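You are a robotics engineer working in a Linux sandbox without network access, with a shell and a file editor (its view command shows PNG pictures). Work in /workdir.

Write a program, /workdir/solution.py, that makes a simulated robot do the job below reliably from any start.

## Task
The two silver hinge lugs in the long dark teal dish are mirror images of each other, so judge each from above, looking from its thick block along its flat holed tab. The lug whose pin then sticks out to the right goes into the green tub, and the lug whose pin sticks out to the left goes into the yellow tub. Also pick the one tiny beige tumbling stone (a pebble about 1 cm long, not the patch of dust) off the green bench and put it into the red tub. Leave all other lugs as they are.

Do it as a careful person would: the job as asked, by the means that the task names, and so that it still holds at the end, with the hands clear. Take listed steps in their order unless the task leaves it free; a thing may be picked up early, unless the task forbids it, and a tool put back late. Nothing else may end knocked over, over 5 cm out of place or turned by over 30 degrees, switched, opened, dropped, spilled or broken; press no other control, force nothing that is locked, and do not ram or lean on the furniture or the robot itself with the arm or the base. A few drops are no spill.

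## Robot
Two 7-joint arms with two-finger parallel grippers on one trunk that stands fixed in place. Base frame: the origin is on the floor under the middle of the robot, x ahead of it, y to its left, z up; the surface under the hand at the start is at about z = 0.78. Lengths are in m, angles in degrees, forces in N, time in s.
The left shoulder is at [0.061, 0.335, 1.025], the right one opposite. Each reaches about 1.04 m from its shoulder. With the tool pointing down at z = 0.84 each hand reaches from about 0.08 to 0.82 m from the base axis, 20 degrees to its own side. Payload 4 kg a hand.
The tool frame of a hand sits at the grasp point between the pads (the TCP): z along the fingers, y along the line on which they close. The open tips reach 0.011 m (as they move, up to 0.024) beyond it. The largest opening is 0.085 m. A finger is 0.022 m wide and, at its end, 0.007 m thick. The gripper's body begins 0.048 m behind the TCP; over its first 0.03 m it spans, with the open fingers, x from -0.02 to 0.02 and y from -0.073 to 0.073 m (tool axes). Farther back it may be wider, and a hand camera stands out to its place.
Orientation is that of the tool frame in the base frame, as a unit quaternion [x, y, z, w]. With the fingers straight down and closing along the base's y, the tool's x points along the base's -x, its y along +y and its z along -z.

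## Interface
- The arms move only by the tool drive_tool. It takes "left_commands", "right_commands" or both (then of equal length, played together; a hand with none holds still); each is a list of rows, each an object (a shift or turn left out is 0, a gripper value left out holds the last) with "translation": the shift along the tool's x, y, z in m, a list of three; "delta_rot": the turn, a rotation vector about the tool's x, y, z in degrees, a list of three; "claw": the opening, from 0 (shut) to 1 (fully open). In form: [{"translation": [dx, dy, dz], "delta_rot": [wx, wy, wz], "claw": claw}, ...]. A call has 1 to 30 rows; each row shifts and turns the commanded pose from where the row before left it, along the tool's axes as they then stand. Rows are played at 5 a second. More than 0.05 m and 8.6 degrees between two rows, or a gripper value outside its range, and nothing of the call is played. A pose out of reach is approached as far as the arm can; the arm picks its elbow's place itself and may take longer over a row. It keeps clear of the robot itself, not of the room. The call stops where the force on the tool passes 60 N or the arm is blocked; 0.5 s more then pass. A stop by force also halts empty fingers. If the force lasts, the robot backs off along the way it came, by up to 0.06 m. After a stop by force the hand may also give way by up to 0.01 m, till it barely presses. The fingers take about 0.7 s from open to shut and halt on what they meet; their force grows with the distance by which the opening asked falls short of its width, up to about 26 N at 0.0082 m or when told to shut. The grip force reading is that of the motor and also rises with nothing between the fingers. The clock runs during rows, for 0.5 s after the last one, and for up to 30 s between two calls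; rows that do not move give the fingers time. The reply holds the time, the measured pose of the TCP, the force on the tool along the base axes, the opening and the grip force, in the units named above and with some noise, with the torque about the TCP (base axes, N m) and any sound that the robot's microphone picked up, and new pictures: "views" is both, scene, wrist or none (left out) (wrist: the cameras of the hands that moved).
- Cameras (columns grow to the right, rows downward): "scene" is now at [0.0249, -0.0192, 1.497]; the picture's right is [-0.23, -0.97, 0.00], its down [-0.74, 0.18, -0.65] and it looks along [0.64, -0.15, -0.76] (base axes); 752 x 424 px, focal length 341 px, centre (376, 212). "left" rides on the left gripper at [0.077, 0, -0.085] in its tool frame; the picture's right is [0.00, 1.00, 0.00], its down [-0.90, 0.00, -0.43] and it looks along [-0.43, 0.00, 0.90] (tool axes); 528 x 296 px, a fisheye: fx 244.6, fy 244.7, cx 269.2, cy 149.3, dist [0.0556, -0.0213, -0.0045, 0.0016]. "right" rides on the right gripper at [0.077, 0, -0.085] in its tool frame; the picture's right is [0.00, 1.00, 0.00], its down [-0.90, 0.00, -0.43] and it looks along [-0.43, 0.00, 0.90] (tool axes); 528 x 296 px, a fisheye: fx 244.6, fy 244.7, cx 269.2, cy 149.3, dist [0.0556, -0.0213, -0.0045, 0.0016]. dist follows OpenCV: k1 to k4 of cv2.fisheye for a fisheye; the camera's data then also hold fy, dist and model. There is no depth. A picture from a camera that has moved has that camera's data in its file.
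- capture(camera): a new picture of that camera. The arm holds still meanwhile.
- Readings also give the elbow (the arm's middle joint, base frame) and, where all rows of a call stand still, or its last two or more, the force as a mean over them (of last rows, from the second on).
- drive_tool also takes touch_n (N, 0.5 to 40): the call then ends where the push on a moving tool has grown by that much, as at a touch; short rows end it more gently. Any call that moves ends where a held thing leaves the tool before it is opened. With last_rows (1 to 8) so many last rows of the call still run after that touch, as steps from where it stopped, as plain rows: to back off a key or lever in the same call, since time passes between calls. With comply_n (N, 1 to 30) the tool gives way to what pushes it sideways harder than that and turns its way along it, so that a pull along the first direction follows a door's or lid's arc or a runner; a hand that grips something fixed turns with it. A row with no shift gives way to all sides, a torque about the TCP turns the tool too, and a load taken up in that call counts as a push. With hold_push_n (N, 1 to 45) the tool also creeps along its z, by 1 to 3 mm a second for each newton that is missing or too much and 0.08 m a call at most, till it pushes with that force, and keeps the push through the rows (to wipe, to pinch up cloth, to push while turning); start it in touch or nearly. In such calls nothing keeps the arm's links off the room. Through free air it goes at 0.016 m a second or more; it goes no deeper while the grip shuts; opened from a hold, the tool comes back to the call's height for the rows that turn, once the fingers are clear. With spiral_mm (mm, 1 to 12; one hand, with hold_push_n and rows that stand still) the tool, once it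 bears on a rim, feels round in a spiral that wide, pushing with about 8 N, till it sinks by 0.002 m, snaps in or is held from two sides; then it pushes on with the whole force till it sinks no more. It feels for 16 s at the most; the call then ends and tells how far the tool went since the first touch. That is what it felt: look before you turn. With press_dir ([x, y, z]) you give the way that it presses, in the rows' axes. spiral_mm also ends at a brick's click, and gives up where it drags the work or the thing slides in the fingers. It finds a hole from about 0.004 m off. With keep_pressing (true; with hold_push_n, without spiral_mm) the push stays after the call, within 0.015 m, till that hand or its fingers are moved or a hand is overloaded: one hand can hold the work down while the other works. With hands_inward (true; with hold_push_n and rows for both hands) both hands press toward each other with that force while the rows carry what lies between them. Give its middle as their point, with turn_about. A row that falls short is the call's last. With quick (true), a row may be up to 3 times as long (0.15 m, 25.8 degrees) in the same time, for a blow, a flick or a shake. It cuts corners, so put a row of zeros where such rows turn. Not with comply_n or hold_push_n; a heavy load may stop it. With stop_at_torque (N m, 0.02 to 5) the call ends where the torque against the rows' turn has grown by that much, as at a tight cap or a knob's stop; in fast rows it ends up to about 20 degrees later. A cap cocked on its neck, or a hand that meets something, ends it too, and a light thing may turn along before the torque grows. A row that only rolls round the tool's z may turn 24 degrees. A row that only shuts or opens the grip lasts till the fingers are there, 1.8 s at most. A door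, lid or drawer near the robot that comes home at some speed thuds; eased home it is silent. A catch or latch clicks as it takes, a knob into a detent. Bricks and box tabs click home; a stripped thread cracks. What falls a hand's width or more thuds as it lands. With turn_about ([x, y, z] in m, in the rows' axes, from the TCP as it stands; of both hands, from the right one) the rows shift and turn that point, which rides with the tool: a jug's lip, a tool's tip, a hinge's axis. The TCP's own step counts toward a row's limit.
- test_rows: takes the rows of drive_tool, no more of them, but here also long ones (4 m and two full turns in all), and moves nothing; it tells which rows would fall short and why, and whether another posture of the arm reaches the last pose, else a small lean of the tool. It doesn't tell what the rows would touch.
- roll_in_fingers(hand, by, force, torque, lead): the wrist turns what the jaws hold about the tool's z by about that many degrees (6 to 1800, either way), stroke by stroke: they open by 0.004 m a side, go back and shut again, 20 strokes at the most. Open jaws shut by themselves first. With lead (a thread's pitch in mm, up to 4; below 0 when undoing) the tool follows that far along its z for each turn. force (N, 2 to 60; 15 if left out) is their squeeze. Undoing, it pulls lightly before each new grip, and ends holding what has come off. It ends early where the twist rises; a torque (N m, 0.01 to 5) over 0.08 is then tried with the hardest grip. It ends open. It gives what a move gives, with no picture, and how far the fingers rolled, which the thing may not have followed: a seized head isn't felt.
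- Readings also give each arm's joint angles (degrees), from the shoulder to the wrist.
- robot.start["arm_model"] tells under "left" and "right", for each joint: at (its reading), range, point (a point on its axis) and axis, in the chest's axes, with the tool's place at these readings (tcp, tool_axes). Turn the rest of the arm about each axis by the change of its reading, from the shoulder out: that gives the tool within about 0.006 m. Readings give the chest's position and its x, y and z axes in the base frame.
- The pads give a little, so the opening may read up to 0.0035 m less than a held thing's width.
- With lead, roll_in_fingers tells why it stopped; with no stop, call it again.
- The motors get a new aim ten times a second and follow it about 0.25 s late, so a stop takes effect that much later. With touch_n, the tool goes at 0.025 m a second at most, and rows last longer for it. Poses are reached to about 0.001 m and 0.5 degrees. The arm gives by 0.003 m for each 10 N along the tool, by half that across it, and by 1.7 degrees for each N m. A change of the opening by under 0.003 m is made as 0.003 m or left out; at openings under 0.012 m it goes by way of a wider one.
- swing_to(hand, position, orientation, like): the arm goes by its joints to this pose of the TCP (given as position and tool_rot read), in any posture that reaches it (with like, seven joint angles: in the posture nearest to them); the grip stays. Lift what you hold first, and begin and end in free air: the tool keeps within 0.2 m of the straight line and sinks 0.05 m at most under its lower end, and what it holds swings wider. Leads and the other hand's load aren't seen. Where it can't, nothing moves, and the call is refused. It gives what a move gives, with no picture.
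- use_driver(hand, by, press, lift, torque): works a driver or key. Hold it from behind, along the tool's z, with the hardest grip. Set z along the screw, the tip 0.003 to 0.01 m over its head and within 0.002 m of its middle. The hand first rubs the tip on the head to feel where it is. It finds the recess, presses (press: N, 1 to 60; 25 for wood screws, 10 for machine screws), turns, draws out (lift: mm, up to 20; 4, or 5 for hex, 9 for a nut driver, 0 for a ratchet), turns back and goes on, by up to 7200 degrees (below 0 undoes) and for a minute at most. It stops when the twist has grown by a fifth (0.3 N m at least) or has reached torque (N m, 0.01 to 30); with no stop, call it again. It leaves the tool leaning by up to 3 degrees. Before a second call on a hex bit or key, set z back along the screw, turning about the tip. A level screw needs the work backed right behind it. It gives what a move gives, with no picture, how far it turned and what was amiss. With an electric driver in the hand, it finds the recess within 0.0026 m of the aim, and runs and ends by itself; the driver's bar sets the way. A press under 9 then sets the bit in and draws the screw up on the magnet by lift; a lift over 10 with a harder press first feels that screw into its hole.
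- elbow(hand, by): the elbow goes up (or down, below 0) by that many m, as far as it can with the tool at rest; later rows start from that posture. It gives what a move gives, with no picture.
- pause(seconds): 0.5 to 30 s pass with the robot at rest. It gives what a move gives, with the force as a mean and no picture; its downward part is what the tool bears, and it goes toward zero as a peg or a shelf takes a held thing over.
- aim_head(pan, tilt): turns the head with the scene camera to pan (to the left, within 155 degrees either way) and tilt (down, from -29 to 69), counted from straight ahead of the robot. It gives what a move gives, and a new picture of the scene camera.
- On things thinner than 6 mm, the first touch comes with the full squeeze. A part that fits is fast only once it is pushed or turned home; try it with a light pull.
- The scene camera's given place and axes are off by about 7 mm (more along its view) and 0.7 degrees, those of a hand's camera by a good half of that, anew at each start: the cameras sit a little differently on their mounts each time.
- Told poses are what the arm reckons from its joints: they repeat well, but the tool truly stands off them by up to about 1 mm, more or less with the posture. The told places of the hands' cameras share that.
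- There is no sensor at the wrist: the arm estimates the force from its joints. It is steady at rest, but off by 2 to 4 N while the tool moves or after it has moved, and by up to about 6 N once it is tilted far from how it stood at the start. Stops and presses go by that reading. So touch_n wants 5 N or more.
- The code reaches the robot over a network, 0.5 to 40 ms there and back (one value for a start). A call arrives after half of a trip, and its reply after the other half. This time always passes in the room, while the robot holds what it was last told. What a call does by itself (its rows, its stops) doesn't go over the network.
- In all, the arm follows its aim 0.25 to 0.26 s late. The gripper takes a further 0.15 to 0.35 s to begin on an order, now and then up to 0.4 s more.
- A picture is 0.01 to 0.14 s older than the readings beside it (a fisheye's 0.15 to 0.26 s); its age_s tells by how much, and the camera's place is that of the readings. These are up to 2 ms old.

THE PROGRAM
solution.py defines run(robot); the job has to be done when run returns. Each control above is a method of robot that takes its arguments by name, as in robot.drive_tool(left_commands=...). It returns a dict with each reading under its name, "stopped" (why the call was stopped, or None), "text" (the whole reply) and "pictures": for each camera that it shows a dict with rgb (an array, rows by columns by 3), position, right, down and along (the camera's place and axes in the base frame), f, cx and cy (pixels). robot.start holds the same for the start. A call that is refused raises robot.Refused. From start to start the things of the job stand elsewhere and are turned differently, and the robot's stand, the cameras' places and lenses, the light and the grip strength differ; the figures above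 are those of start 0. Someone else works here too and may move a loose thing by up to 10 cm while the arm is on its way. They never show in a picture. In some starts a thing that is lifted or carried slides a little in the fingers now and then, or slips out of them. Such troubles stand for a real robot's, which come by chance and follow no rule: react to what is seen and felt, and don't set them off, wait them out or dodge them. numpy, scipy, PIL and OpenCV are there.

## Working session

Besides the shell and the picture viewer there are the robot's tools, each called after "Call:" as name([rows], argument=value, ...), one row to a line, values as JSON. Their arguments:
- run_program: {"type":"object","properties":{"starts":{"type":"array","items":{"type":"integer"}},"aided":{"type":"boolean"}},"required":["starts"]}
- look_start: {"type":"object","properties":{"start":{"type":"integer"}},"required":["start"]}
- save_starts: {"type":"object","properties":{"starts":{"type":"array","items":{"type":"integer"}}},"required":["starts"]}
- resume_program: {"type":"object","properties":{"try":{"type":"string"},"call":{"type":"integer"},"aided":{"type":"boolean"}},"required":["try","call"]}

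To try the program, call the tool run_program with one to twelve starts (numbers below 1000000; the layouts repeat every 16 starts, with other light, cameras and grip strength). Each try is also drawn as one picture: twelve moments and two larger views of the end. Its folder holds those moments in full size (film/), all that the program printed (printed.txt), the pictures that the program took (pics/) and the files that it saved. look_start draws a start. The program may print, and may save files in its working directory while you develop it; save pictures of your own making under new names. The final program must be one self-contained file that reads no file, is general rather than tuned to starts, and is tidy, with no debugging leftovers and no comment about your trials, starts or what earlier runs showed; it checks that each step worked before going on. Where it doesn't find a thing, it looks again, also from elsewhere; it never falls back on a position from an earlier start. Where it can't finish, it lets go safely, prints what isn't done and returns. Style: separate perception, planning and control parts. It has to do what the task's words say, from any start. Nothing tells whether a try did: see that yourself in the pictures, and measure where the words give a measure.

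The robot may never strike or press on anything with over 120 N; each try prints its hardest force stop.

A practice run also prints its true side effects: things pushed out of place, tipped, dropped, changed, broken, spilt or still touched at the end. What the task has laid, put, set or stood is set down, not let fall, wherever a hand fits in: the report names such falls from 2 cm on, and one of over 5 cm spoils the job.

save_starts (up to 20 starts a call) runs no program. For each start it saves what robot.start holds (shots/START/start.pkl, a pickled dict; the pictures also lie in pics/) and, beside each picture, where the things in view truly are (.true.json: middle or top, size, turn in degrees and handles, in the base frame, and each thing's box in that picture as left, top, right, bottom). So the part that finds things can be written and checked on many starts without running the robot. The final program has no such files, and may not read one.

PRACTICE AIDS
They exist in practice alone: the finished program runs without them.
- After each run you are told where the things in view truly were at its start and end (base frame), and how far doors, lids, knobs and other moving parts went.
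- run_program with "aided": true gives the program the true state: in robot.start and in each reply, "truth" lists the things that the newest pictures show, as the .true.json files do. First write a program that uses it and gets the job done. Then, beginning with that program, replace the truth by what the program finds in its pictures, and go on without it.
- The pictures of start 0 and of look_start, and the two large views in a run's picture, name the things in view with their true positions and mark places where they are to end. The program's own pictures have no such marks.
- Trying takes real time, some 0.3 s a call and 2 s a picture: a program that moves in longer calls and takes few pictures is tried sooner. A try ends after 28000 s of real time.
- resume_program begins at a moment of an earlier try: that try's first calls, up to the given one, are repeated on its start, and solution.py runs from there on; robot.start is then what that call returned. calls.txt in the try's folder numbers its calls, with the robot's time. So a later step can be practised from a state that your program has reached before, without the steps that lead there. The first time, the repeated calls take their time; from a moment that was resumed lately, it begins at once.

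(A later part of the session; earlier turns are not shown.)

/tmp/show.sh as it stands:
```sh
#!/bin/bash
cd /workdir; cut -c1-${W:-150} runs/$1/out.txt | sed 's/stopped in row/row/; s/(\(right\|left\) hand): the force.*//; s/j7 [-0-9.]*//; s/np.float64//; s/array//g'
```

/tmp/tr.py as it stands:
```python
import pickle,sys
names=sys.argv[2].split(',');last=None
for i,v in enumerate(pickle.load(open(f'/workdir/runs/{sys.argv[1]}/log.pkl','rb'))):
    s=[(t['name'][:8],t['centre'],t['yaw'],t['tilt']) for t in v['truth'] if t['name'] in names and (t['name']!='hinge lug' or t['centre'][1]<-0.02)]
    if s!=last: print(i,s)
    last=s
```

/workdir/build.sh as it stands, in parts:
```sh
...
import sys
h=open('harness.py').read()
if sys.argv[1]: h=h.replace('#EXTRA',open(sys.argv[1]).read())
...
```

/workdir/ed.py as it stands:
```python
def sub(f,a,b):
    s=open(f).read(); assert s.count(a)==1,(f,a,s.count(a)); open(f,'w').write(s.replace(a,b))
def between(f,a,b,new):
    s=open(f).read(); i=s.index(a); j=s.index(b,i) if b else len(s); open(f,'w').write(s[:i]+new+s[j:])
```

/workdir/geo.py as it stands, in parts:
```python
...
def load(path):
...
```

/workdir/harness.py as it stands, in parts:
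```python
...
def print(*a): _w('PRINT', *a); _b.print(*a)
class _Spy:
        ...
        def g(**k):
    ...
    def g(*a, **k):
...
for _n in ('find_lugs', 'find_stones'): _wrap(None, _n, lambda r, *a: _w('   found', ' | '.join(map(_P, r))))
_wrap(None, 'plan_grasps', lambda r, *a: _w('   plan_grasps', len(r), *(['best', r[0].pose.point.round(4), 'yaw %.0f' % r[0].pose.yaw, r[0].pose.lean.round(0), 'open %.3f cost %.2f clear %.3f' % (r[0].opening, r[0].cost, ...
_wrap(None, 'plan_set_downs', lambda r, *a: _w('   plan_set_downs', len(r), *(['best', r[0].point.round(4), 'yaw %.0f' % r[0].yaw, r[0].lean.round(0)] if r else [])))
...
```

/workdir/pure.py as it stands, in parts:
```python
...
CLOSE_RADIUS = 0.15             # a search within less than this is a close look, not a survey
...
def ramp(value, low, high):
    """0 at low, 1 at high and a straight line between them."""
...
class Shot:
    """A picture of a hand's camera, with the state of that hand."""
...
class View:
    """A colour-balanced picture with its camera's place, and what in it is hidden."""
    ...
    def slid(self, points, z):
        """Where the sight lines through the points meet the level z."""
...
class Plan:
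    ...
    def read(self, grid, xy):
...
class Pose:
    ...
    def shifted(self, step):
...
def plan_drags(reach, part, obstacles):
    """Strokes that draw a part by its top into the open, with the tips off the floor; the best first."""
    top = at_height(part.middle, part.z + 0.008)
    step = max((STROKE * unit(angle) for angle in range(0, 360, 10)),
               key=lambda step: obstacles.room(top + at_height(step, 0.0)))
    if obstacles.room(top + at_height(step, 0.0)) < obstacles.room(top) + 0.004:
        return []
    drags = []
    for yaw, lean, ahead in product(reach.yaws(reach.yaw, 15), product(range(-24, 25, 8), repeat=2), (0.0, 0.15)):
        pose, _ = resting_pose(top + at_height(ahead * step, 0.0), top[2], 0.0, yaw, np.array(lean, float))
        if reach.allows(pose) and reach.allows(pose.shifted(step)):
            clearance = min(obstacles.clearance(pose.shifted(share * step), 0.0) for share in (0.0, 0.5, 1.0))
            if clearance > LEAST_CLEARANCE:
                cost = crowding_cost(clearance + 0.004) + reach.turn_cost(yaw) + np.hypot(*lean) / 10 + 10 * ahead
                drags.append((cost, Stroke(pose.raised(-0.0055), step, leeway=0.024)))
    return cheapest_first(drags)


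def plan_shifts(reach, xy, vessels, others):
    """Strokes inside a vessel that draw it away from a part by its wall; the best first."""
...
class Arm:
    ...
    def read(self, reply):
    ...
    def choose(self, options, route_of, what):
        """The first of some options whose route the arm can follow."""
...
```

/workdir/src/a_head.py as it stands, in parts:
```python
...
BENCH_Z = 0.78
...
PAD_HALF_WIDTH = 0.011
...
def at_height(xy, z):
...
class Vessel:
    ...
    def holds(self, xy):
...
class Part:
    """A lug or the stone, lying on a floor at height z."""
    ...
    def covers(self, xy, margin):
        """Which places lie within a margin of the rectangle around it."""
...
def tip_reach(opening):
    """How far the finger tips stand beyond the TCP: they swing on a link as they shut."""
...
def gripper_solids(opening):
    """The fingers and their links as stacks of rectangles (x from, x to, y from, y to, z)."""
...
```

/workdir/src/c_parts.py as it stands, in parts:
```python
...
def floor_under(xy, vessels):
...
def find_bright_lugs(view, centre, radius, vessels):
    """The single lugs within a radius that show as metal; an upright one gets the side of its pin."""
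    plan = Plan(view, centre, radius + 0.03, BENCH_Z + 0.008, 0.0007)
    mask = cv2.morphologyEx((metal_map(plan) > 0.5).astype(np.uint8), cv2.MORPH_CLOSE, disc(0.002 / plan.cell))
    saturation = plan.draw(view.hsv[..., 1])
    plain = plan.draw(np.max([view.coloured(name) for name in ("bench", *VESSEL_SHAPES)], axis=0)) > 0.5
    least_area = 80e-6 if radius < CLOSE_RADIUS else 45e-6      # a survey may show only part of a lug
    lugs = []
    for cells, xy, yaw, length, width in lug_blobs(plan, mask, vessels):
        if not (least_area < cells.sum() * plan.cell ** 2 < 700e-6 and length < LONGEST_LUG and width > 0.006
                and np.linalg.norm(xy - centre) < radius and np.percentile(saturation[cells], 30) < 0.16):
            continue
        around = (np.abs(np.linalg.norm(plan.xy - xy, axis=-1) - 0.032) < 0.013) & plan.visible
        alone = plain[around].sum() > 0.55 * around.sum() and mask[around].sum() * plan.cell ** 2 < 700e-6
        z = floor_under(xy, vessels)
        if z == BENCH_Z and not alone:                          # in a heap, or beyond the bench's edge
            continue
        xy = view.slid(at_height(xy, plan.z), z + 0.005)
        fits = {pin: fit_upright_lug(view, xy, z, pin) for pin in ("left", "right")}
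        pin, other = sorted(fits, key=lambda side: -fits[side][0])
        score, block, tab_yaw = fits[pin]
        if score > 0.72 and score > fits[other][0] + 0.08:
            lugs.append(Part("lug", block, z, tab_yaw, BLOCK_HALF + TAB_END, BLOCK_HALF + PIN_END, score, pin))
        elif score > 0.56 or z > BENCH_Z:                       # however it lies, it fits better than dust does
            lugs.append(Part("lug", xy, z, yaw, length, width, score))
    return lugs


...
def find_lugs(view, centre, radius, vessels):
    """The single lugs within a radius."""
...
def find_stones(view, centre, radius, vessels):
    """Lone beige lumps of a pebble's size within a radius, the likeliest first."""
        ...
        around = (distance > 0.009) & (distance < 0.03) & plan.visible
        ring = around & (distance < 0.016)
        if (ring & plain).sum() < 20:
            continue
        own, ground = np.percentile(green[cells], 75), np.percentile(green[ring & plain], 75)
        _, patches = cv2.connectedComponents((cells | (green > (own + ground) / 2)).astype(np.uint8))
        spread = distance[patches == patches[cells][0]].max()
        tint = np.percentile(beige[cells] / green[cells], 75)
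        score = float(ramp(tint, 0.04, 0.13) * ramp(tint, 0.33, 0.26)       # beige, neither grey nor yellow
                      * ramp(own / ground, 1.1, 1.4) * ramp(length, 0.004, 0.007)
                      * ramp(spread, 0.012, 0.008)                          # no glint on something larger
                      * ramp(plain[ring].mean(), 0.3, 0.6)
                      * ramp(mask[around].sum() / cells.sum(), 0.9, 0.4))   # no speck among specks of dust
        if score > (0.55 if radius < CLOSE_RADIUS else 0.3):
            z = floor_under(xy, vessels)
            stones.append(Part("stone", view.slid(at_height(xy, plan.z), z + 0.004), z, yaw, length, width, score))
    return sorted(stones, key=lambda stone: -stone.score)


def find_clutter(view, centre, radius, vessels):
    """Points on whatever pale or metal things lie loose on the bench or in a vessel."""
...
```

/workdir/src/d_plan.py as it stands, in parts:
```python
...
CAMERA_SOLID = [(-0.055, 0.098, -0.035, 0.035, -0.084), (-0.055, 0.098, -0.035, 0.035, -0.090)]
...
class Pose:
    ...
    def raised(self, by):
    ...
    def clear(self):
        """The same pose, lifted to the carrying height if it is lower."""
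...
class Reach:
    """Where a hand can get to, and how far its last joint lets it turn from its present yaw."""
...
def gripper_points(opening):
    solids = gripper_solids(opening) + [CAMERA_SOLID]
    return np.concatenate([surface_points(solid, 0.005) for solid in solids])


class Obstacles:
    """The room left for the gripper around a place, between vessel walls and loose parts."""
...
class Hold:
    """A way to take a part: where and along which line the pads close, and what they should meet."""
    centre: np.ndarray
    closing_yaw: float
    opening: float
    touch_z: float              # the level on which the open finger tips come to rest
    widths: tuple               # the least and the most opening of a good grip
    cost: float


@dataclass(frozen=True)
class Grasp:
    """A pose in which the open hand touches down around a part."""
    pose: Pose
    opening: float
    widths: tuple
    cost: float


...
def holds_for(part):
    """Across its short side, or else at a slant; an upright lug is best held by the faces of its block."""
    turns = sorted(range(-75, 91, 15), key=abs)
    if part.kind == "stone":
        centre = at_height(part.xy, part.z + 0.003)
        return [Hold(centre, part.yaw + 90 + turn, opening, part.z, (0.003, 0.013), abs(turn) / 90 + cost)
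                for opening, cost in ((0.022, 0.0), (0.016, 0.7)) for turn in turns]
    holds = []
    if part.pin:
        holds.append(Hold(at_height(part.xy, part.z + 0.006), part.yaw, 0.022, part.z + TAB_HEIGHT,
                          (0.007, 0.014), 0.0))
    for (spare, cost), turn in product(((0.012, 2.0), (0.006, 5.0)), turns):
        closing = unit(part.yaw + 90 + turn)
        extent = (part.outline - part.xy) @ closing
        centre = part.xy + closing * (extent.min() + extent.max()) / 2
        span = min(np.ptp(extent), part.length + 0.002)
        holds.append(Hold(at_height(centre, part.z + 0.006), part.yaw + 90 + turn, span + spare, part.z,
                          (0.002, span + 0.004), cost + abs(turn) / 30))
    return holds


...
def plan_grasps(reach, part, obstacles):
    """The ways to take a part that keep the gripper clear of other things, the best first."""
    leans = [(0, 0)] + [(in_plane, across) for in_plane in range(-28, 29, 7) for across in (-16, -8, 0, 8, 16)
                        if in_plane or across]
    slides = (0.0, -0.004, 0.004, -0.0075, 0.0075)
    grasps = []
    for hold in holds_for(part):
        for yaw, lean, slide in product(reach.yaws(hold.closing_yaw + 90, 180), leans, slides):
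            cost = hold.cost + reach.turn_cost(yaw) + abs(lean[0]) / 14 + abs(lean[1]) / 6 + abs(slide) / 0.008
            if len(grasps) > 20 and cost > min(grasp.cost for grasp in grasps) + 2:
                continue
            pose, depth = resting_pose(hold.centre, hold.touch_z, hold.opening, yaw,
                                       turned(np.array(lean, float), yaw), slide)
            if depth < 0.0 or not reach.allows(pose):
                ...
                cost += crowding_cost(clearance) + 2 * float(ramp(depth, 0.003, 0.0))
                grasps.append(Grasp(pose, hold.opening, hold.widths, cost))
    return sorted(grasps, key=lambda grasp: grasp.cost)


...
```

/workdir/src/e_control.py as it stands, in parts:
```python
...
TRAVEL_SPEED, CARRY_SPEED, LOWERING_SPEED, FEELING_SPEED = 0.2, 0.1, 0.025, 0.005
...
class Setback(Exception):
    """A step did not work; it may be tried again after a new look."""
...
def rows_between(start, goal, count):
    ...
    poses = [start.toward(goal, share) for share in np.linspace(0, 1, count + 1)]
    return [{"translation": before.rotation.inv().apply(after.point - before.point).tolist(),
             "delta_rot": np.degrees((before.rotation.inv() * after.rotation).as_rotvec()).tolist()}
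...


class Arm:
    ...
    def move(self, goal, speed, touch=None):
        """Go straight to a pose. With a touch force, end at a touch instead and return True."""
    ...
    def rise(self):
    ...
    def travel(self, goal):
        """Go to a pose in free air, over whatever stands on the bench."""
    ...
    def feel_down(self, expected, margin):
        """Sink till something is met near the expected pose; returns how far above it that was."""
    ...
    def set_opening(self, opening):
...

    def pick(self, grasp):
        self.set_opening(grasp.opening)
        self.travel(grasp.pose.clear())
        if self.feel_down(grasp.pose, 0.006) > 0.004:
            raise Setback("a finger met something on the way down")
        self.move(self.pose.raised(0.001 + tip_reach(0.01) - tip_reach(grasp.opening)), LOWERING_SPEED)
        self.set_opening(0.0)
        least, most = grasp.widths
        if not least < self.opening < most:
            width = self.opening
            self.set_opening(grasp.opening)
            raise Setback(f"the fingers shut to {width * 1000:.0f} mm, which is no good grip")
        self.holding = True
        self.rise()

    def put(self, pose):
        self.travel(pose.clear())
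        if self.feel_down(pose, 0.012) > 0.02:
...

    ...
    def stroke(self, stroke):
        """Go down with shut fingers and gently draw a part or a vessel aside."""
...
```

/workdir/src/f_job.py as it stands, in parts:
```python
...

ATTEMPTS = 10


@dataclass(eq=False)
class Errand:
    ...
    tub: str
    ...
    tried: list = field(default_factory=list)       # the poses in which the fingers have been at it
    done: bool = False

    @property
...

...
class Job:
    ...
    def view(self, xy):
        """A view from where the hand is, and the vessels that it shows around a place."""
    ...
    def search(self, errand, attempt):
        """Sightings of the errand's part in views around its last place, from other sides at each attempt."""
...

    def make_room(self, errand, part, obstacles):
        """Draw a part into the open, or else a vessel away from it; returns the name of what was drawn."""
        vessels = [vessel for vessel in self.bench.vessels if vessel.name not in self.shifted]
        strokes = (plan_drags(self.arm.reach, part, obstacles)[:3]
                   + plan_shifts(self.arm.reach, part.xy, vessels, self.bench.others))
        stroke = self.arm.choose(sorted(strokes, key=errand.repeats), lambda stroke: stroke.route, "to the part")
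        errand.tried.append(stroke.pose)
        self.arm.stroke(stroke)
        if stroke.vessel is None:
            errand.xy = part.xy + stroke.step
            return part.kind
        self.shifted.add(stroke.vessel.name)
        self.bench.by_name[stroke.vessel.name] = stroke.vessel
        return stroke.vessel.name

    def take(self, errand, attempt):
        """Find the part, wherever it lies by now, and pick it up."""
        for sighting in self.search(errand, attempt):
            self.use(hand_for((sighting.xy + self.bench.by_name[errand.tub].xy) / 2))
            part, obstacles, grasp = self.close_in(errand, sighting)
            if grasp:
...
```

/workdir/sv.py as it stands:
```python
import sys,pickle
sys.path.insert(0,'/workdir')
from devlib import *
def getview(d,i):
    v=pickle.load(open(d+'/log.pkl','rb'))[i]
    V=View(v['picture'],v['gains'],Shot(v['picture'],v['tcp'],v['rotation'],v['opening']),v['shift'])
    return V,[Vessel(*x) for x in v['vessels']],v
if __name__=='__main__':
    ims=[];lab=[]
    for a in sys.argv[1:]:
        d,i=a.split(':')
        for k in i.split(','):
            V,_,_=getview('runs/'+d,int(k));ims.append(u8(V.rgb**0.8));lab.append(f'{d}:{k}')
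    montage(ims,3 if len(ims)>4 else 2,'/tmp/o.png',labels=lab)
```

```bash
cd /workdir && python /tmp/tr.py 027_start224 "tumbling stone,scrap tub" | cut -c1-200 | tail -6;  n=$(grep -n "PRINT the stone: it slipped" runs/027_start224/out.txt | head -1 | cut -d: -f1); W=170 /tmp/show.sh 027_start224 | tail -n +$n | grep -v "drive\|found $" | awk '/VIEW/{v=$0;if(k++<3)print;next}{if(v)print substr(v,1,50);v="";print}' | head -50
```

```text
343 [('scrap tu', [0.575, 0.12, 0.807], -90.0, 0)]
345 [('tumbling', [0.614, 0.143, 0.787], -44.0, 117), ('scrap tu', [0.575, 0.12, 0.807], -90.0, 0)]
346 [('scrap tu', [0.575, 0.12, 0.807], -90.0, 0)]
347 [('tumbling', [0.614, 0.143, 0.787], -44.0, 117), ('scrap tu', [0.575, 0.12, 0.807], -90.0, 0)]
349 [('scrap tu', [0.575, 0.12, 0.807], -90.0, 0)]
352 [('tumbling', [0.614, 0.143, 0.787], -44.0, 117), ('scrap tu', [0.575, 0.12, 0.807], -90.0, 0)]
PRINT the stone: it slipped out of the fingers
VIEW 192 [0.575 0.122] yaw -0 lean 0 red (0.575 0.120) 90 f0.82 d5
VIEW 193 [0.501 0.228] yaw 35 lean 0 red (0.571 0.122) 90 f0.85 d6
VIEW 194 [0.65  0.015] yaw 35 lean 6 gre (0.769 -0.180) 90 f0.88 d12 | red (0.575 0.118) 90 f0.81 d7
VIEW 194 [0.65  0.015] yaw 35 lean 6 gre (0.769 -0
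   found stone (0.6156 0.1419 0.784) yaw 146 7x5 s1.00 None
VIEW 196 [0.682 0.196] yaw 5 lean 3 red (0.580 0.1
   found stone (0.6155 0.1431 0.784) yaw 114 9x6 s0.94 None
VIEW 198 [0.469 0.047] yaw 5 lean 0 red (0.573 0.1
   found stone (0.6148 0.1418 0.784) yaw 155 8x6 s1.00 None
VIEW 202 [0.58 0.36] yaw -0 lean 0 red (0.574 0.12
   found stone (0.6135 0.1456 0.784) yaw 115 7x5 s0.92 None
VIEW 214 [ 0.74 -0.54] yaw -0 lean 12 dis (0.615 -
PRINT the stone: it was not found
VIEW 216 [0.453 0.166] yaw 70 lean 0 red (0.573 0.
   found stone (0.6137 0.1404 0.784) yaw 147 8x6 s0.78 None
VIEW 218 [0.697 0.077] yaw 70 lean 6 red (0.576 0.
   found stone (0.6157 0.1411 0.784) yaw 147 8x6 s1.00 None
VIEW 221 [ 0.531 -0.001] yaw -5 lean 0 red (0.575 
   found stone (0.6158 0.1423 0.784) yaw 113 7x6 s0.92 None
VIEW 225 [0.58 0.36] yaw -0 lean 0 red (0.574 0.12
   found stone (0.6138 0.1454 0.784) yaw 103 8x6 s1.00 None
VIEW 237 [ 0.74 -0.54] yaw -0 lean 12 dis (0.615 -
PRINT the stone: it was not found
VIEW 238 [0.575 0.122] yaw 15 lean 0 red (0.575 0.
   found stone (0.6145 0.1422 0.784) yaw 150 9x7 s0.56 None
VIEW 241 [0.701 0.155] yaw -15 lean 6 red (0.580 0
   found stone (0.6159 0.1434 0.784) yaw 163 8x7 s1.00 None
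VIEW 247 [0.58 0.36] yaw 0 lean 0 red (0.574 0.121
   found stone (0.6139 0.1452 0.784) yaw 118 7x5 s0.81 None
VIEW 259 [ 0.74 -0.54] yaw 0 lean 12 dis (0.617 -0
PRINT the stone: it was not found
VIEW 261 [0.492 0.022] yaw -10 lean 0 red (0.574 0
   found stone (0.6153 0.1420 0.784) yaw 152 8x6 s1.00 None
VIEW 263 [0.659 0.221] yaw -10 lean 0 red (0.579 0
   found stone (0.6155 0.1436 0.784) yaw 129 8x7 s0.89 None
VIEW 266 [0.675 0.038] yaw 50 lean 6 gre (0.771 -0
   found stone (0.6149 0.1415 0.784) yaw 141 8x6 s1.00 None
VIEW 267 [0.615 0.142] yaw 50 lean 0 red (0.577 0.
   found stone (0.6146 0.1407 0.784) yaw 145 8x6 s0.69 None
   plan_grasps 0
   plan_drags 24 [(([0.598, 0.141, 0.813]), 5, ([24.,  0.]), ([-0.032,  0.   ]), (0.004))]
   plan_shifts []
PRINT the stone: the fingers had no room, so the stone was drawn aside
VIEW 269 [0.571 0.011] yaw -5 lean 0 red (0.576 0.
   found stone (0.6167 0.1419 0.784) yaw 120 6x5 s0.78 None
VIEW 271 [0.594 0.27 ] yaw -5 lean 0 red (0.575 0.
   found stone (0.6144 0.1440 0.784) yaw 118 8x6 s0.71 None
VIEW 277 [0.58 0.36] yaw -0 lean 0 red (0.574 0.12
   found stone (0.6141 0.1449 0.784) yaw 113 8x5 s1.00 None
```

```bash
cd /workdir && python sv.py 027_start224:194,195,197,267 027_start223:22,24; grep -h "PRINT" runs/0{09,10,15,21}*/out.txt | grep -v "Done:" | sort | uniq -c | sort -rn | cut -c1-130 | head -12; python - <<'E'
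import re,glob,numpy as np
rows=[]
for f in sorted(glob.glob('/workdir/runs/0*/out.txt')):
    L=open(f).read().split('\n')
    for i,l in enumerate(L):
        if l.startswith('   felt') and i+2<len(L):
            m=[re.search(r'drive (\w) (\d+) None t \S+ \[(.*?)\] w (\S+) F \[(.*?)\]',x) for x in L[i+1:i+3]]
            if all(m) and m[1][2]=='1' and float(m[1][4])<float(m[0][4]):
                p0,p1=(np.array(eval(x[3])) for x in m)
                pz=re.search(r'\[(.*?)\]',L[i-1]);z=eval(pz[1])[2]
                rows.append((m[0][1],round(np.linalg.norm(p1-p0)*1e3,1),round((p0[2]-z)*1e3,1),float(m[1][4]),f[14:-8]))
for h in 'rl':
    R=[r for r in rows if r[0]==h];print(h,len(R),'raise',np.percentile([r[2] for r in R],[0,10,50,90,100]),sorted(R,key=lambda r:-r[1])[:7])
print(sorted(round(r[3]*1e3,1) for r in rows if r[0]=='l'))
E
```

```text
     41 PRINT the lug with its pin to the left: it was not found
     24 PRINT the lug with its pin to the right: the right hand has no clear way to the part
     19 PRINT the lug with its pin to the left: the right hand has no clear way to the part
     18 PRINT the stone: it slipped out of the fingers
     18 PRINT the lug with its pin to the left: it slipped out of the fingers
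     16 PRINT the stone: the left hand has no clear way to the part
     15 PRINT the lug with its pin to the right: it slipped out of the fingers
     11 PRINT the lug with its pin to the right: it was not found
      7 PRINT NOT DONE: the lug with its pin to the right into the green tub
      7 PRINT NOT DONE: the lug with its pin to the left into the yellow tub
      6 PRINT the lug with its pin to the right: the left hand has no clear way to the part
      4 PRINT the lug with its pin to the right: the left hand has no clear way to look there
r 196 raise [0.2 0.9 1.1 2.4 3.4] [('r', np.float64(11.7), np.float64(3.4), 0.0124, '027_start225'), ('r', np.float64(10.5), np.float64(3.4), 0.0164, '027_start223'), ('r', np.float64(6.9), np.float64(3.1), 0.0145, '027_start224'), ('r', np.float64(4.1), np.float64(3.2), 0.0125, '015_start36'), ('r', np.float64(2.7), np.float64(3.1), 0.0099, '020_start73'), ('r', np.float64(2.3), np.float64(3.0), 0.0099, '016_start52'), ('r', np.float64(2.2), np.float64(3.1), 0.01, '016_start51')]
l 106 raise [0.1 0.9 1.1 1.3 1.6] [('l', np.float64(5.0), np.float64(1.1), 0.0, '020_start69'), ('l', np.float64(4.7), np.float64(1.3), 0.0, '010_start39'), ('l', np.float64(4.5), np.float64(1.4), 0.0, '027_start227'), ('l', np.float64(3.7), np.float64(1.0), 0.0064, '010_start35'), ('l', np.float64(3.0), np.float64(1.0), 0.0, '016_start62'), ('l', np.float64(2.4), np.float64(1.2), 0.0068, '015_start35'), ('l', np.float64(2.2), np.float64(0.1), 0.0, '027_start223')]
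[0.0, 0.0, 0.0, 0.0, 0.0, 0.0, 5.9, 6.3, 6.3, 6.3, 6.4, 6.4, 6.4, 6.4, 6.4, 6.4, 6.5, 6.5, 6.5, 6.5, 6.5, 6.6, 6.6, 6.6, 6.6, 6.7, 6.7, 6.7, 6.7, 6.8, 6.8, 6.8, 6.8, 6.8, 6.8, 6.9, 6.9, 7.0, 7.0, 7.0, 7.0, 7.1, 7.1, 7.1, 7.1, 7.1, 7.2, 7.2, 7.2, 7.2, 7.2, 7.2, 7.2, 7.2, 7.2, 7.2, 7.2, 7.2, 7.2, 7.3, 7.3, 7.3, 7.5, 7.5, 7.5, 7.5, 7.6, 7.6, 7.6, 7.6, 7.6, 7.6, 7.6, 7.6, 7.6, 7.7, 7.7, 7.7, 7.8, 7.8, 7.9, 7.9, 8.0, 8.0, 8.0, 8.1, 8.1, 8.3, 8.3, 8.3, 8.4, 8.4, 8.4, 8.4, 8.4, 8.5, 8.5, 8.5, 9.9, 9.9, 10.3, 10.4, 10.4, 10.8, 10.8, 10.9]
```

View /tmp/o.png

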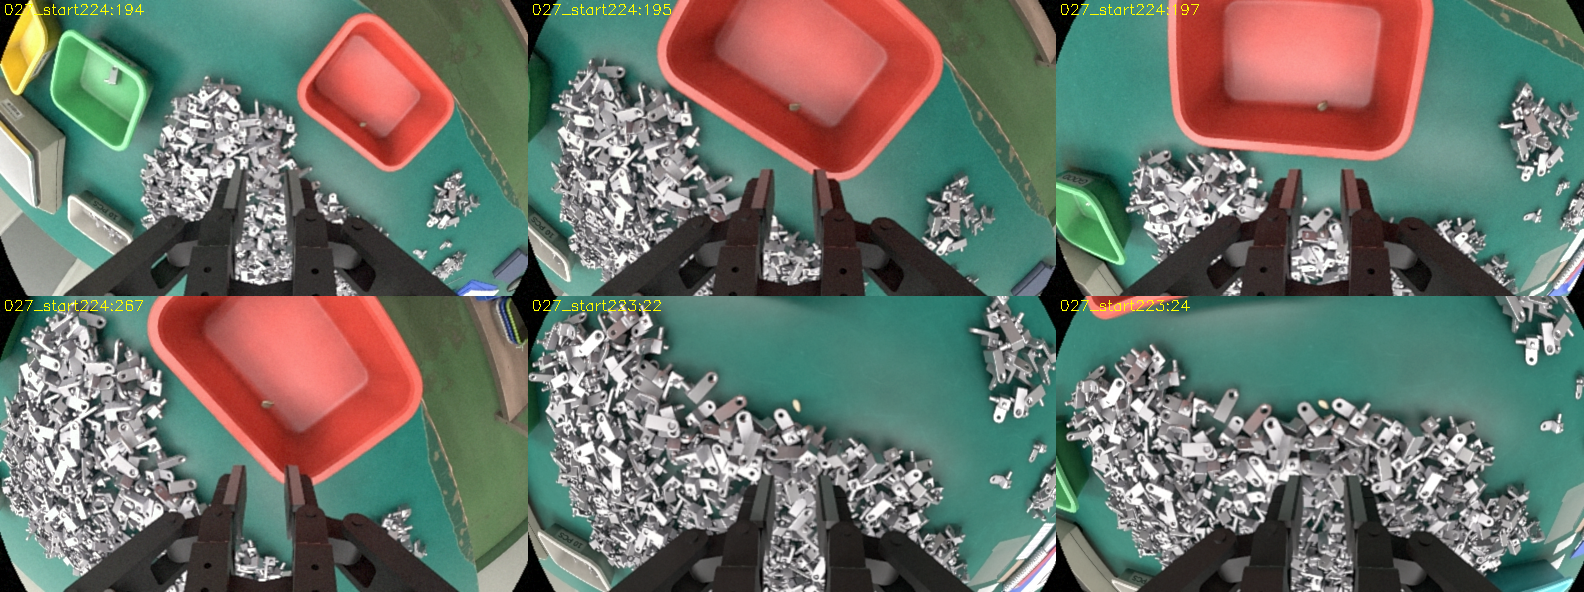

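```bash
cd /workdir && for r in 027_start225:0.0124 027_start223:0.0164 015_start36:0.0125; do d=${r%:*}; n=$(grep -n "drive r 1 None.* w ${r#*:}" runs/$d/out.txt | head -1 | cut -d: -f1); echo == $d; W=140 /tmp/show.sh $d | sed -n "$((n-12)),$((n+3))p" | grep -v " 1[45] 9 \| 3 None"; done; python /tmp/tr.py 027_start225 "hinge lug,dark teal weighing dish" | cut -c1-170 | head -7;  python /tmp/tr.py 027_start223 "mirrored hinge lug,mirror tub" | cut -c1-170 | head -7
```

```text
== 027_start225
VIEW 14 [ 0.656 -0.329] yaw 0 lean 0 dis (0.576 -0.287) 103 f0.95 d3 | gre (0.770 -0.129) 91 f0.87 d12 | yel (0.790 -0.352) 81 f0.68 d17
   found lug (0.7145 -0.2887 0.780) yaw -86 28x21 s0.88 right
  drive r 6 None t 119.9 [0.7372, -0.295, 0.8848] w 0.022 F [0.4, -1.5, -0.5]   
VIEW 15 [ 0.712 -0.296] yaw 0 lean 0 gre (0.769 -0.127) 92 f0.90 d15 | yel (0.794 -0.352) 77 f0.64 d21
   found lug (0.7144 -0.2876 0.780) yaw -84 28x21 s0.94 right
   plan_grasps 113 best [ 0.7031 -0.2907  0.8034] yaw -24 [ 6. -3.] open 0.042 cost 5.63 clear 0.013
  drive r 1 None t 122.3 [0.7371, -0.2951, 0.8847] w 0.042 F [0.7, -1.9, -0.8]   
  drive r 7 None t 124.3 [0.7028, -0.2903, 0.8853] w 0.042 F [0.7, -1.8, -0.5]   
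  drive r 16 9 t 128.0 [0.7037, -0.2907, 0.8092] w 0.042 F [-2.2, -2.5, -0.8]   
  drive r 13 5 t 130.6 [0.7028, -0.2905, 0.8033] w 0.042 F [-0.7, -2.2, 0.1]  row 11 
   felt -0.0001
  drive r 1 None t 133.1 [0.7042, -0.2863, 0.8174] w 0.0124 F [-3.8, 0.5, 13.0]   
  drive r 6 None t 134.8 [0.7035, -0.2906, 0.8743] w 0.0124 F [-0.7, -1.0, -1.5]   
   plan_set_downs 84 best [ 0.7831 -0.3504  0.8098] yaw -9 [ 9. -0.]
== 027_start223
VIEW 14 [ 0.707 -0.31 ] yaw -15 lean 3 dis (0.611 -0.291) 90 f0.71 d11 | gre (0.770 -0.128) 93 f0.83 d11 | yel (0.792 -0.378) 144 f0.85 d7
   found lug (0.7152 -0.3089 0.780) yaw -141 28x21 s0.91 right | lug (0.7690 -0.1308 0.784) yaw -89 28x21 s0.93 right
  drive r 5 None t 117.8 [0.7316, -0.3179, 0.8848] w 0.022 F [-2.2, 0.7, 0.9]   
VIEW 15 [ 0.708 -0.311] yaw -15 lean 0 gre (0.770 -0.130) 91 f0.87 d15 | yel (0.797 -0.379) 148 f0.47 d33
   found lug (0.7160 -0.3074 0.780) yaw -135 28x21 s0.91 right
   plan_grasps 116 best [ 0.7072 -0.309   0.8034] yaw -30 [ 6. -3.] open 0.042 cost 6.83 clear 0.008
  drive r 1 None t 120.4 [0.7316, -0.3178, 0.8851] w 0.0419 F [-2.2, 0.8, 0.9]   
  drive r 6 None t 122.1 [0.7077, -0.3088, 0.8856] w 0.0419 F [0.3, 1.5, 0.6]   
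  drive r 16 9 t 125.8 [0.7072, -0.309, 0.8093] w 0.0419 F [-1.8, 0.6, 0.7]   
  drive r 13 5 t 128.5 [0.7078, -0.3082, 0.8041] w 0.0419 F [-2.2, -1.1, 0.5]  row 11 
   felt 0.0007
  drive r 1 None t 130.7 [0.7095, -0.308, 0.8178] w 0.0164 F [-0.9, 0.5, 14.1]   
  drive r 6 None t 132.4 [0.7071, -0.3086, 0.8741] w 0.0124 F [-2.3, 0.8, 1.4]   
   plan_set_downs 62 best [ 0.8016 -0.3778  0.812 ] yaw -120 [12. -1.]
== 015_start36
VIEW 21 [ 0.625 -0.33 ] yaw 0 lean 0 dis (0.551 -0.293) 90 f0.95 d3 | gre (0.718 -0.132) 92 f0.86 d12 | yel (0.721 -0.304) -2 f0.90 d6
   found lug (0.5469 -0.5156 0.780) yaw 82 17x12 s0.38 None | lug (0.5786 -0.4588 0.780) yaw -174 24x15 s0.49 None | lug (0.5956 -0.5014 0.7
  drive r 5 None t 148.7 [0.6503, -0.3283, 0.8854] w 0.0221 F [-2.3, -0.9, -0.5]   
VIEW 22 [ 0.625 -0.329] yaw 0 lean 0 dis (0.551 -0.292) 90 f0.94 d4 | gre (0.718 -0.129) 89 f0.90 d24 | yel (0.728 -0.301) 180 f0.47 d33
   found lug (0.6248 -0.3272 0.780) yaw -145 29x22 s0.93 right
   plan_grasps 24 best [ 0.6176 -0.3306  0.8058] yaw 5 [-1.  8.] open 0.043 cost 9.29 clear 0.006
  drive r 1 None t 151.3 [0.6504, -0.3283, 0.8855] w 0.0439 F [-2.2, -0.9, -0.5]   
  drive r 4 None t 152.7 [0.6179, -0.33, 0.8848] w 0.0439 F [0.0, 0.0, -0.5]   
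  drive r 13 5 t 158.8 [0.6178, -0.331, 0.8054] w 0.0439 F [-2.5, -0.8, 0.1]  row 11 
   felt -0.0004
  drive r 1 None t 161.2 [0.6181, -0.3316, 0.8126] w 0.0125 F [-2.6, -2.4, 5.6]   
  drive r 6 None t 162.9 [0.6174, -0.331, 0.8807] w 0.0115 F [0.1, 1.0, -0.8]   
   plan_set_downs 78 best [ 0.7212 -0.3037  0.808 ] yaw -85 [0. 0.]
0 [('hinge lu', [0.605, -0.27, 0.792], -90.0, 0), ('dark tea', [0.61, -0.29, 0.802], -90.0, 0)]
4 [('hinge lu', [0.65, -0.201, 0.793], -98.0, 49), ('dark tea', [0.61, -0.29, 0.802], -90.0, 0)]
5 [('hinge lu', [0.65, -0.201, 0.793], -98.0, 49)]
6 [('hinge lu', [0.641, -0.199, 0.788], -99.0, 0), ('dark tea', [0.575, -0.287, 0.802], -77.0, 0)]
8 [('hinge lu', [0.762, -0.143, 0.865], -86.0, 13)]
9 [('hinge lu', [0.764, -0.14, 0.792], -86.0, 0)]
10 [('hinge lu', [0.764, -0.14, 0.792], -86.0, 0), ('dark tea', [0.575, -0.287, 0.802], -77.0, 0)]
0 [('mirrored', [0.615, -0.33, 0.792], -90.0, 0), ('mirror t', [0.782, -0.413, 0.807], 140.0, 0)]
12 [('mirrored', [0.708, -0.311, 0.782], -133.0, 143), ('mirror t', [0.776, -0.362, 0.807], 140.0, 0)]
14 [('mirrored', [0.708, -0.311, 0.782], -133.0, 143), ('mirror t', [0.793, -0.38, 0.807], 142.0, 0)]
16 [('mirrored', [0.809, -0.377, 0.855], 55.0, 85), ('mirror t', [0.793, -0.38, 0.807], 142.0, 0)]
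17 [('mirrored', [0.815, -0.395, 0.794], 47.0, 90), ('mirror t', [0.794, -0.38, 0.807], 142.0, 0)]
```

```bash
cd /workdir && python - <<'E'
from ed import *
d='src/d_plan.py'
sub(d,'''    solids = gripper_solids(opening) + [CAMERA_SOLID]
''','''    """Points on the gripper and around the space between its pads, which must hold no wall either."""
    between_pads = [(-PAD_HALF_WIDTH, PAD_HALF_WIDTH, -opening / 2, opening / 2, tip_reach(opening) - back)
                    for back in (0.0, 0.01)]
    solids = gripper_solids(opening) + [CAMERA_SOLID, between_pads]
''')
sub(d,'''    widths: tuple               # the least and the most opening of a good grip
    cost: float
''','''    widths: tuple               # the least and the most opening of a good grip
    cost: float
    gap: float = 0.0002         # how far above that level they shut
''')
sub(d,'''    pose: Pose
    opening: float
    widths: tuple
    cost: float
''','''    pose: Pose
    hold: Hold
    cost: float
''')
sub(d,'(0.007, 0.014), 0.0))','(0.007, 0.014), 0.0, gap=0.001))')
sub(d,'Grasp(pose, hold.opening, hold.widths, cost)','Grasp(pose, hold, cost)')
e='src/e_control.py'
between(e,'    def pick(self','    def put(self','''    def pick(self, grasp):
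        hold = grasp.hold
        self.set_opening(hold.opening)
        self.travel(grasp.pose.clear())
        if self.feel_down(grasp.pose, 0.006) > 0.004:
            raise Setback("a finger met something on the way down")
        self.move(self.pose.raised(hold.gap + tip_reach(0.01) - tip_reach(hold.opening)), LOWERING_SPEED)
        self.set_opening(0.0)
        least, most = hold.widths
        if not least < self.opening < most:
            width = self.opening
            self.set_opening(hold.opening)
            raise Setback(f"the fingers shut to {width * 1000:.0f} mm, which is no good grip")
        self.holding = True
        self.rise()

''')
f='src/f_job.py'
sub(f,'ATTEMPTS = 10\n','ATTEMPTS = 10\nMOST_STROKES = 3\n')
sub(f,'''    done: bool = False
''','''    strokes: int = 0            # how often room has been made for the fingers
    done: bool = False
''')
sub(f,'''returns the name of what was drawn."""
''','''returns the name of what was drawn."""
        if errand.strokes == MOST_STROKES:
            raise Setback("the fingers have no room at it")
''')
sub(f,'''        errand.tried.append(stroke.pose)
''','''        errand.tried.append(stroke.pose)
        errand.strokes += 1
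''')
c='src/c_parts.py'
between(c,'        score = float(ramp(tint','    return sorted(stones','''        z = floor_under(xy, vessels)
        score = (ramp(tint, 0.04, 0.13) * ramp(length, 0.004, 0.007) * ramp(plain[ring].mean(), 0.3, 0.6)
                 * ramp(mask[around].sum() / cells.sum(), 0.9, 0.4))        # no speck among specks of dust
        if z == BENCH_Z:                                                    # in a tub it may lie in coloured shade
            score *= (ramp(tint, 0.33, 0.26) * ramp(own / ground, 1.1, 1.4)     # pale, not yellow
                      * ramp(spread, 0.012, 0.008))                             # no glint on something larger
        if score > (0.55 if radius < CLOSE_RADIUS else 0.3):
            xy = view.slid(at_height(xy, plan.z), z + 0.004)
            stones.append(Part("stone", xy, z, yaw, length, width, float(score)))
''')
h='harness.py'
s=open(h).read().replace('r[0].opening','r[0].hold.opening');open(h,'w').write(s)
E
./build.sh && cat > /tmp/g.py <<'E'
import sys,time,glob
sys.path.insert(0,'/workdir')
from sv import *
from multiprocessing import Pool
for i in (195,197,199,267):
    V,ves,v=getview('runs/027_start224',i);print(i,[(P.xy.round(3),round(P.score,2)) for P in find_stones(V,v['xy'],0.1,ves)])
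V,ves,v=getview('runs/027_start224',20);P=find_lugs(V,v['xy'],0.05,ves)[0];P=replace(P,xy=P.middle,pin=None)
cl=find_clutter(V,P.xy,0.12,ves);O=Obstacles(P.xy,ves,cl[~P.covers(cl,0.005)]);R=Reach('right',-90,-170,170)
print('straddle case',[(g.pose.point.round(3),round(g.pose.yaw),g.pose.lean.round(),round(g.hold.opening,3)) for g in plan_grasps(R,P,O)[:3]])
def job(d):
    out=[];L=pickle.load(open(d+'/log.pkl','rb'));n=0;done=set()
    for i,v in enumerate(L):
        key=tuple(v['tcp'].round(2))
        if key in done or v['opening']<0.018: continue
        done.add(key);ves=[Vessel(*x) for x in v['vessels']]
        V=View(v['picture'],v['gains'],Shot(v['picture'],v['tcp'],v['rotation'],v['opening']),v['shift']);n+=1
        ever=[t['centre'] for w in L for t in w['truth'] if 'stone' in t['name']]
        for P in find_stones(V,v['xy'],0.38 if v['tcp'][2]>0.9 else 0.1,ves):
            if P.z>BENCH_Z and not any(np.linalg.norm(P.xy-c[:2])<0.016 for c in ever): out.append((d[5:],i,P.xy.round(3).tolist(),round(P.score,2),[x.name for x in ves if x.holds(P.xy)]))
    return n,out
ds=[d[9:] for d in sorted(glob.glob('/workdir/runs/02[01]*'))]
with Pool(2) as p: R=p.map(job,ds)
print(sum(r[0] for r in R));F=[o for r in R for o in r[1]];print(len(F));[print(o) for o in F[:14]]
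E
python /tmp/g.py
```

```text
1430 pure.py
195 [(array([0.614, 0.142]), 1.0)]
197 [(array([0.615, 0.142]), 1.0)]
199 [(array([0.614, 0.142]), 1.0)]
267 [(array([0.615, 0.141]), 1.0)]
straddle case []
448
3
('020_start76', 5, [0.736, -0.342], 0.71, [])
('020_start77', 42, [0.747, -0.309], 0.5, ['yellow tub'])
('020_start77', 88, [0.726, -0.319], 0.81, [])
```

```bash
cd /workdir && python - <<'E'
from ed import *
c='src/c_parts.py'
between(c,'        z = floor_under(xy, vessels)\n        score = (ramp(tint','    return sorted(stones','''        score = (ramp(tint, 0.04, 0.13) * ramp(length, 0.004, 0.007) * ramp(plain[ring].mean(), 0.3, 0.6)
                 * ramp(mask[around].sum() / cells.sum(), 0.9, 0.4))            # no speck among specks of dust
        in_red_shade = any(vessel.name == "red tub" and vessel.holds(xy) for vessel in vessels)
        if not in_red_shade:
            score *= (ramp(tint, 0.33, 0.26) * ramp(own / ground, 1.1, 1.4)     # pale, not yellow
                      * ramp(spread, 0.012, 0.008))                             # no glint on something larger
        if score > (0.55 if radius < CLOSE_RADIUS else 0.3):
            z = floor_under(xy, vessels)
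            xy = view.slid(at_height(xy, plan.z), z + 0.004)
            stones.append(Part("stone", xy, z, yaw, length, width, float(score)))
''')
f='src/f_job.py'
between(f,'    def make_room(','    def take(','''    def make_room(self, errand, part, obstacles):
        """Draw a lug into the open, or a vessel away from the part; returns the name of what was drawn."""
        if errand.strokes == MOST_STROKES:
            raise Setback("the fingers have no room at it")
        vessels = [vessel for vessel in self.bench.vessels if vessel.name not in self.shifted]
        shifts = plan_shifts(self.arm.reach, part.xy, vessels, self.bench.others)
        drags = plan_drags(self.arm.reach, part, obstacles) if part.kind == "lug" else []
        strokes = sorted(shifts + drags if errand.strokes else drags + shifts, key=errand.repeats)
        stroke = self.arm.choose(strokes, lambda stroke: stroke.route, "to the part")
        errand.tried.append(stroke.pose)
        errand.strokes += 1
        self.arm.stroke(stroke)
        if stroke.vessel is None:
            errand.xy = part.xy + stroke.step
            return part.kind
        self.shifted.add(stroke.vessel.name)
        self.bench.by_name[stroke.vessel.name] = stroke.vessel
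        return stroke.vessel.name

''')
sub('src/d_plan.py','Strokes that draw a part by its top','Strokes that draw a lug by its top')
E
./build.sh x_drop.py; awk 'length>120' pure.py | wc -l; python -m pyflakes pure.py 2>&1 | head -5
```

```text
1432 pure.py
0
python3.13: No module named pyflakes
```

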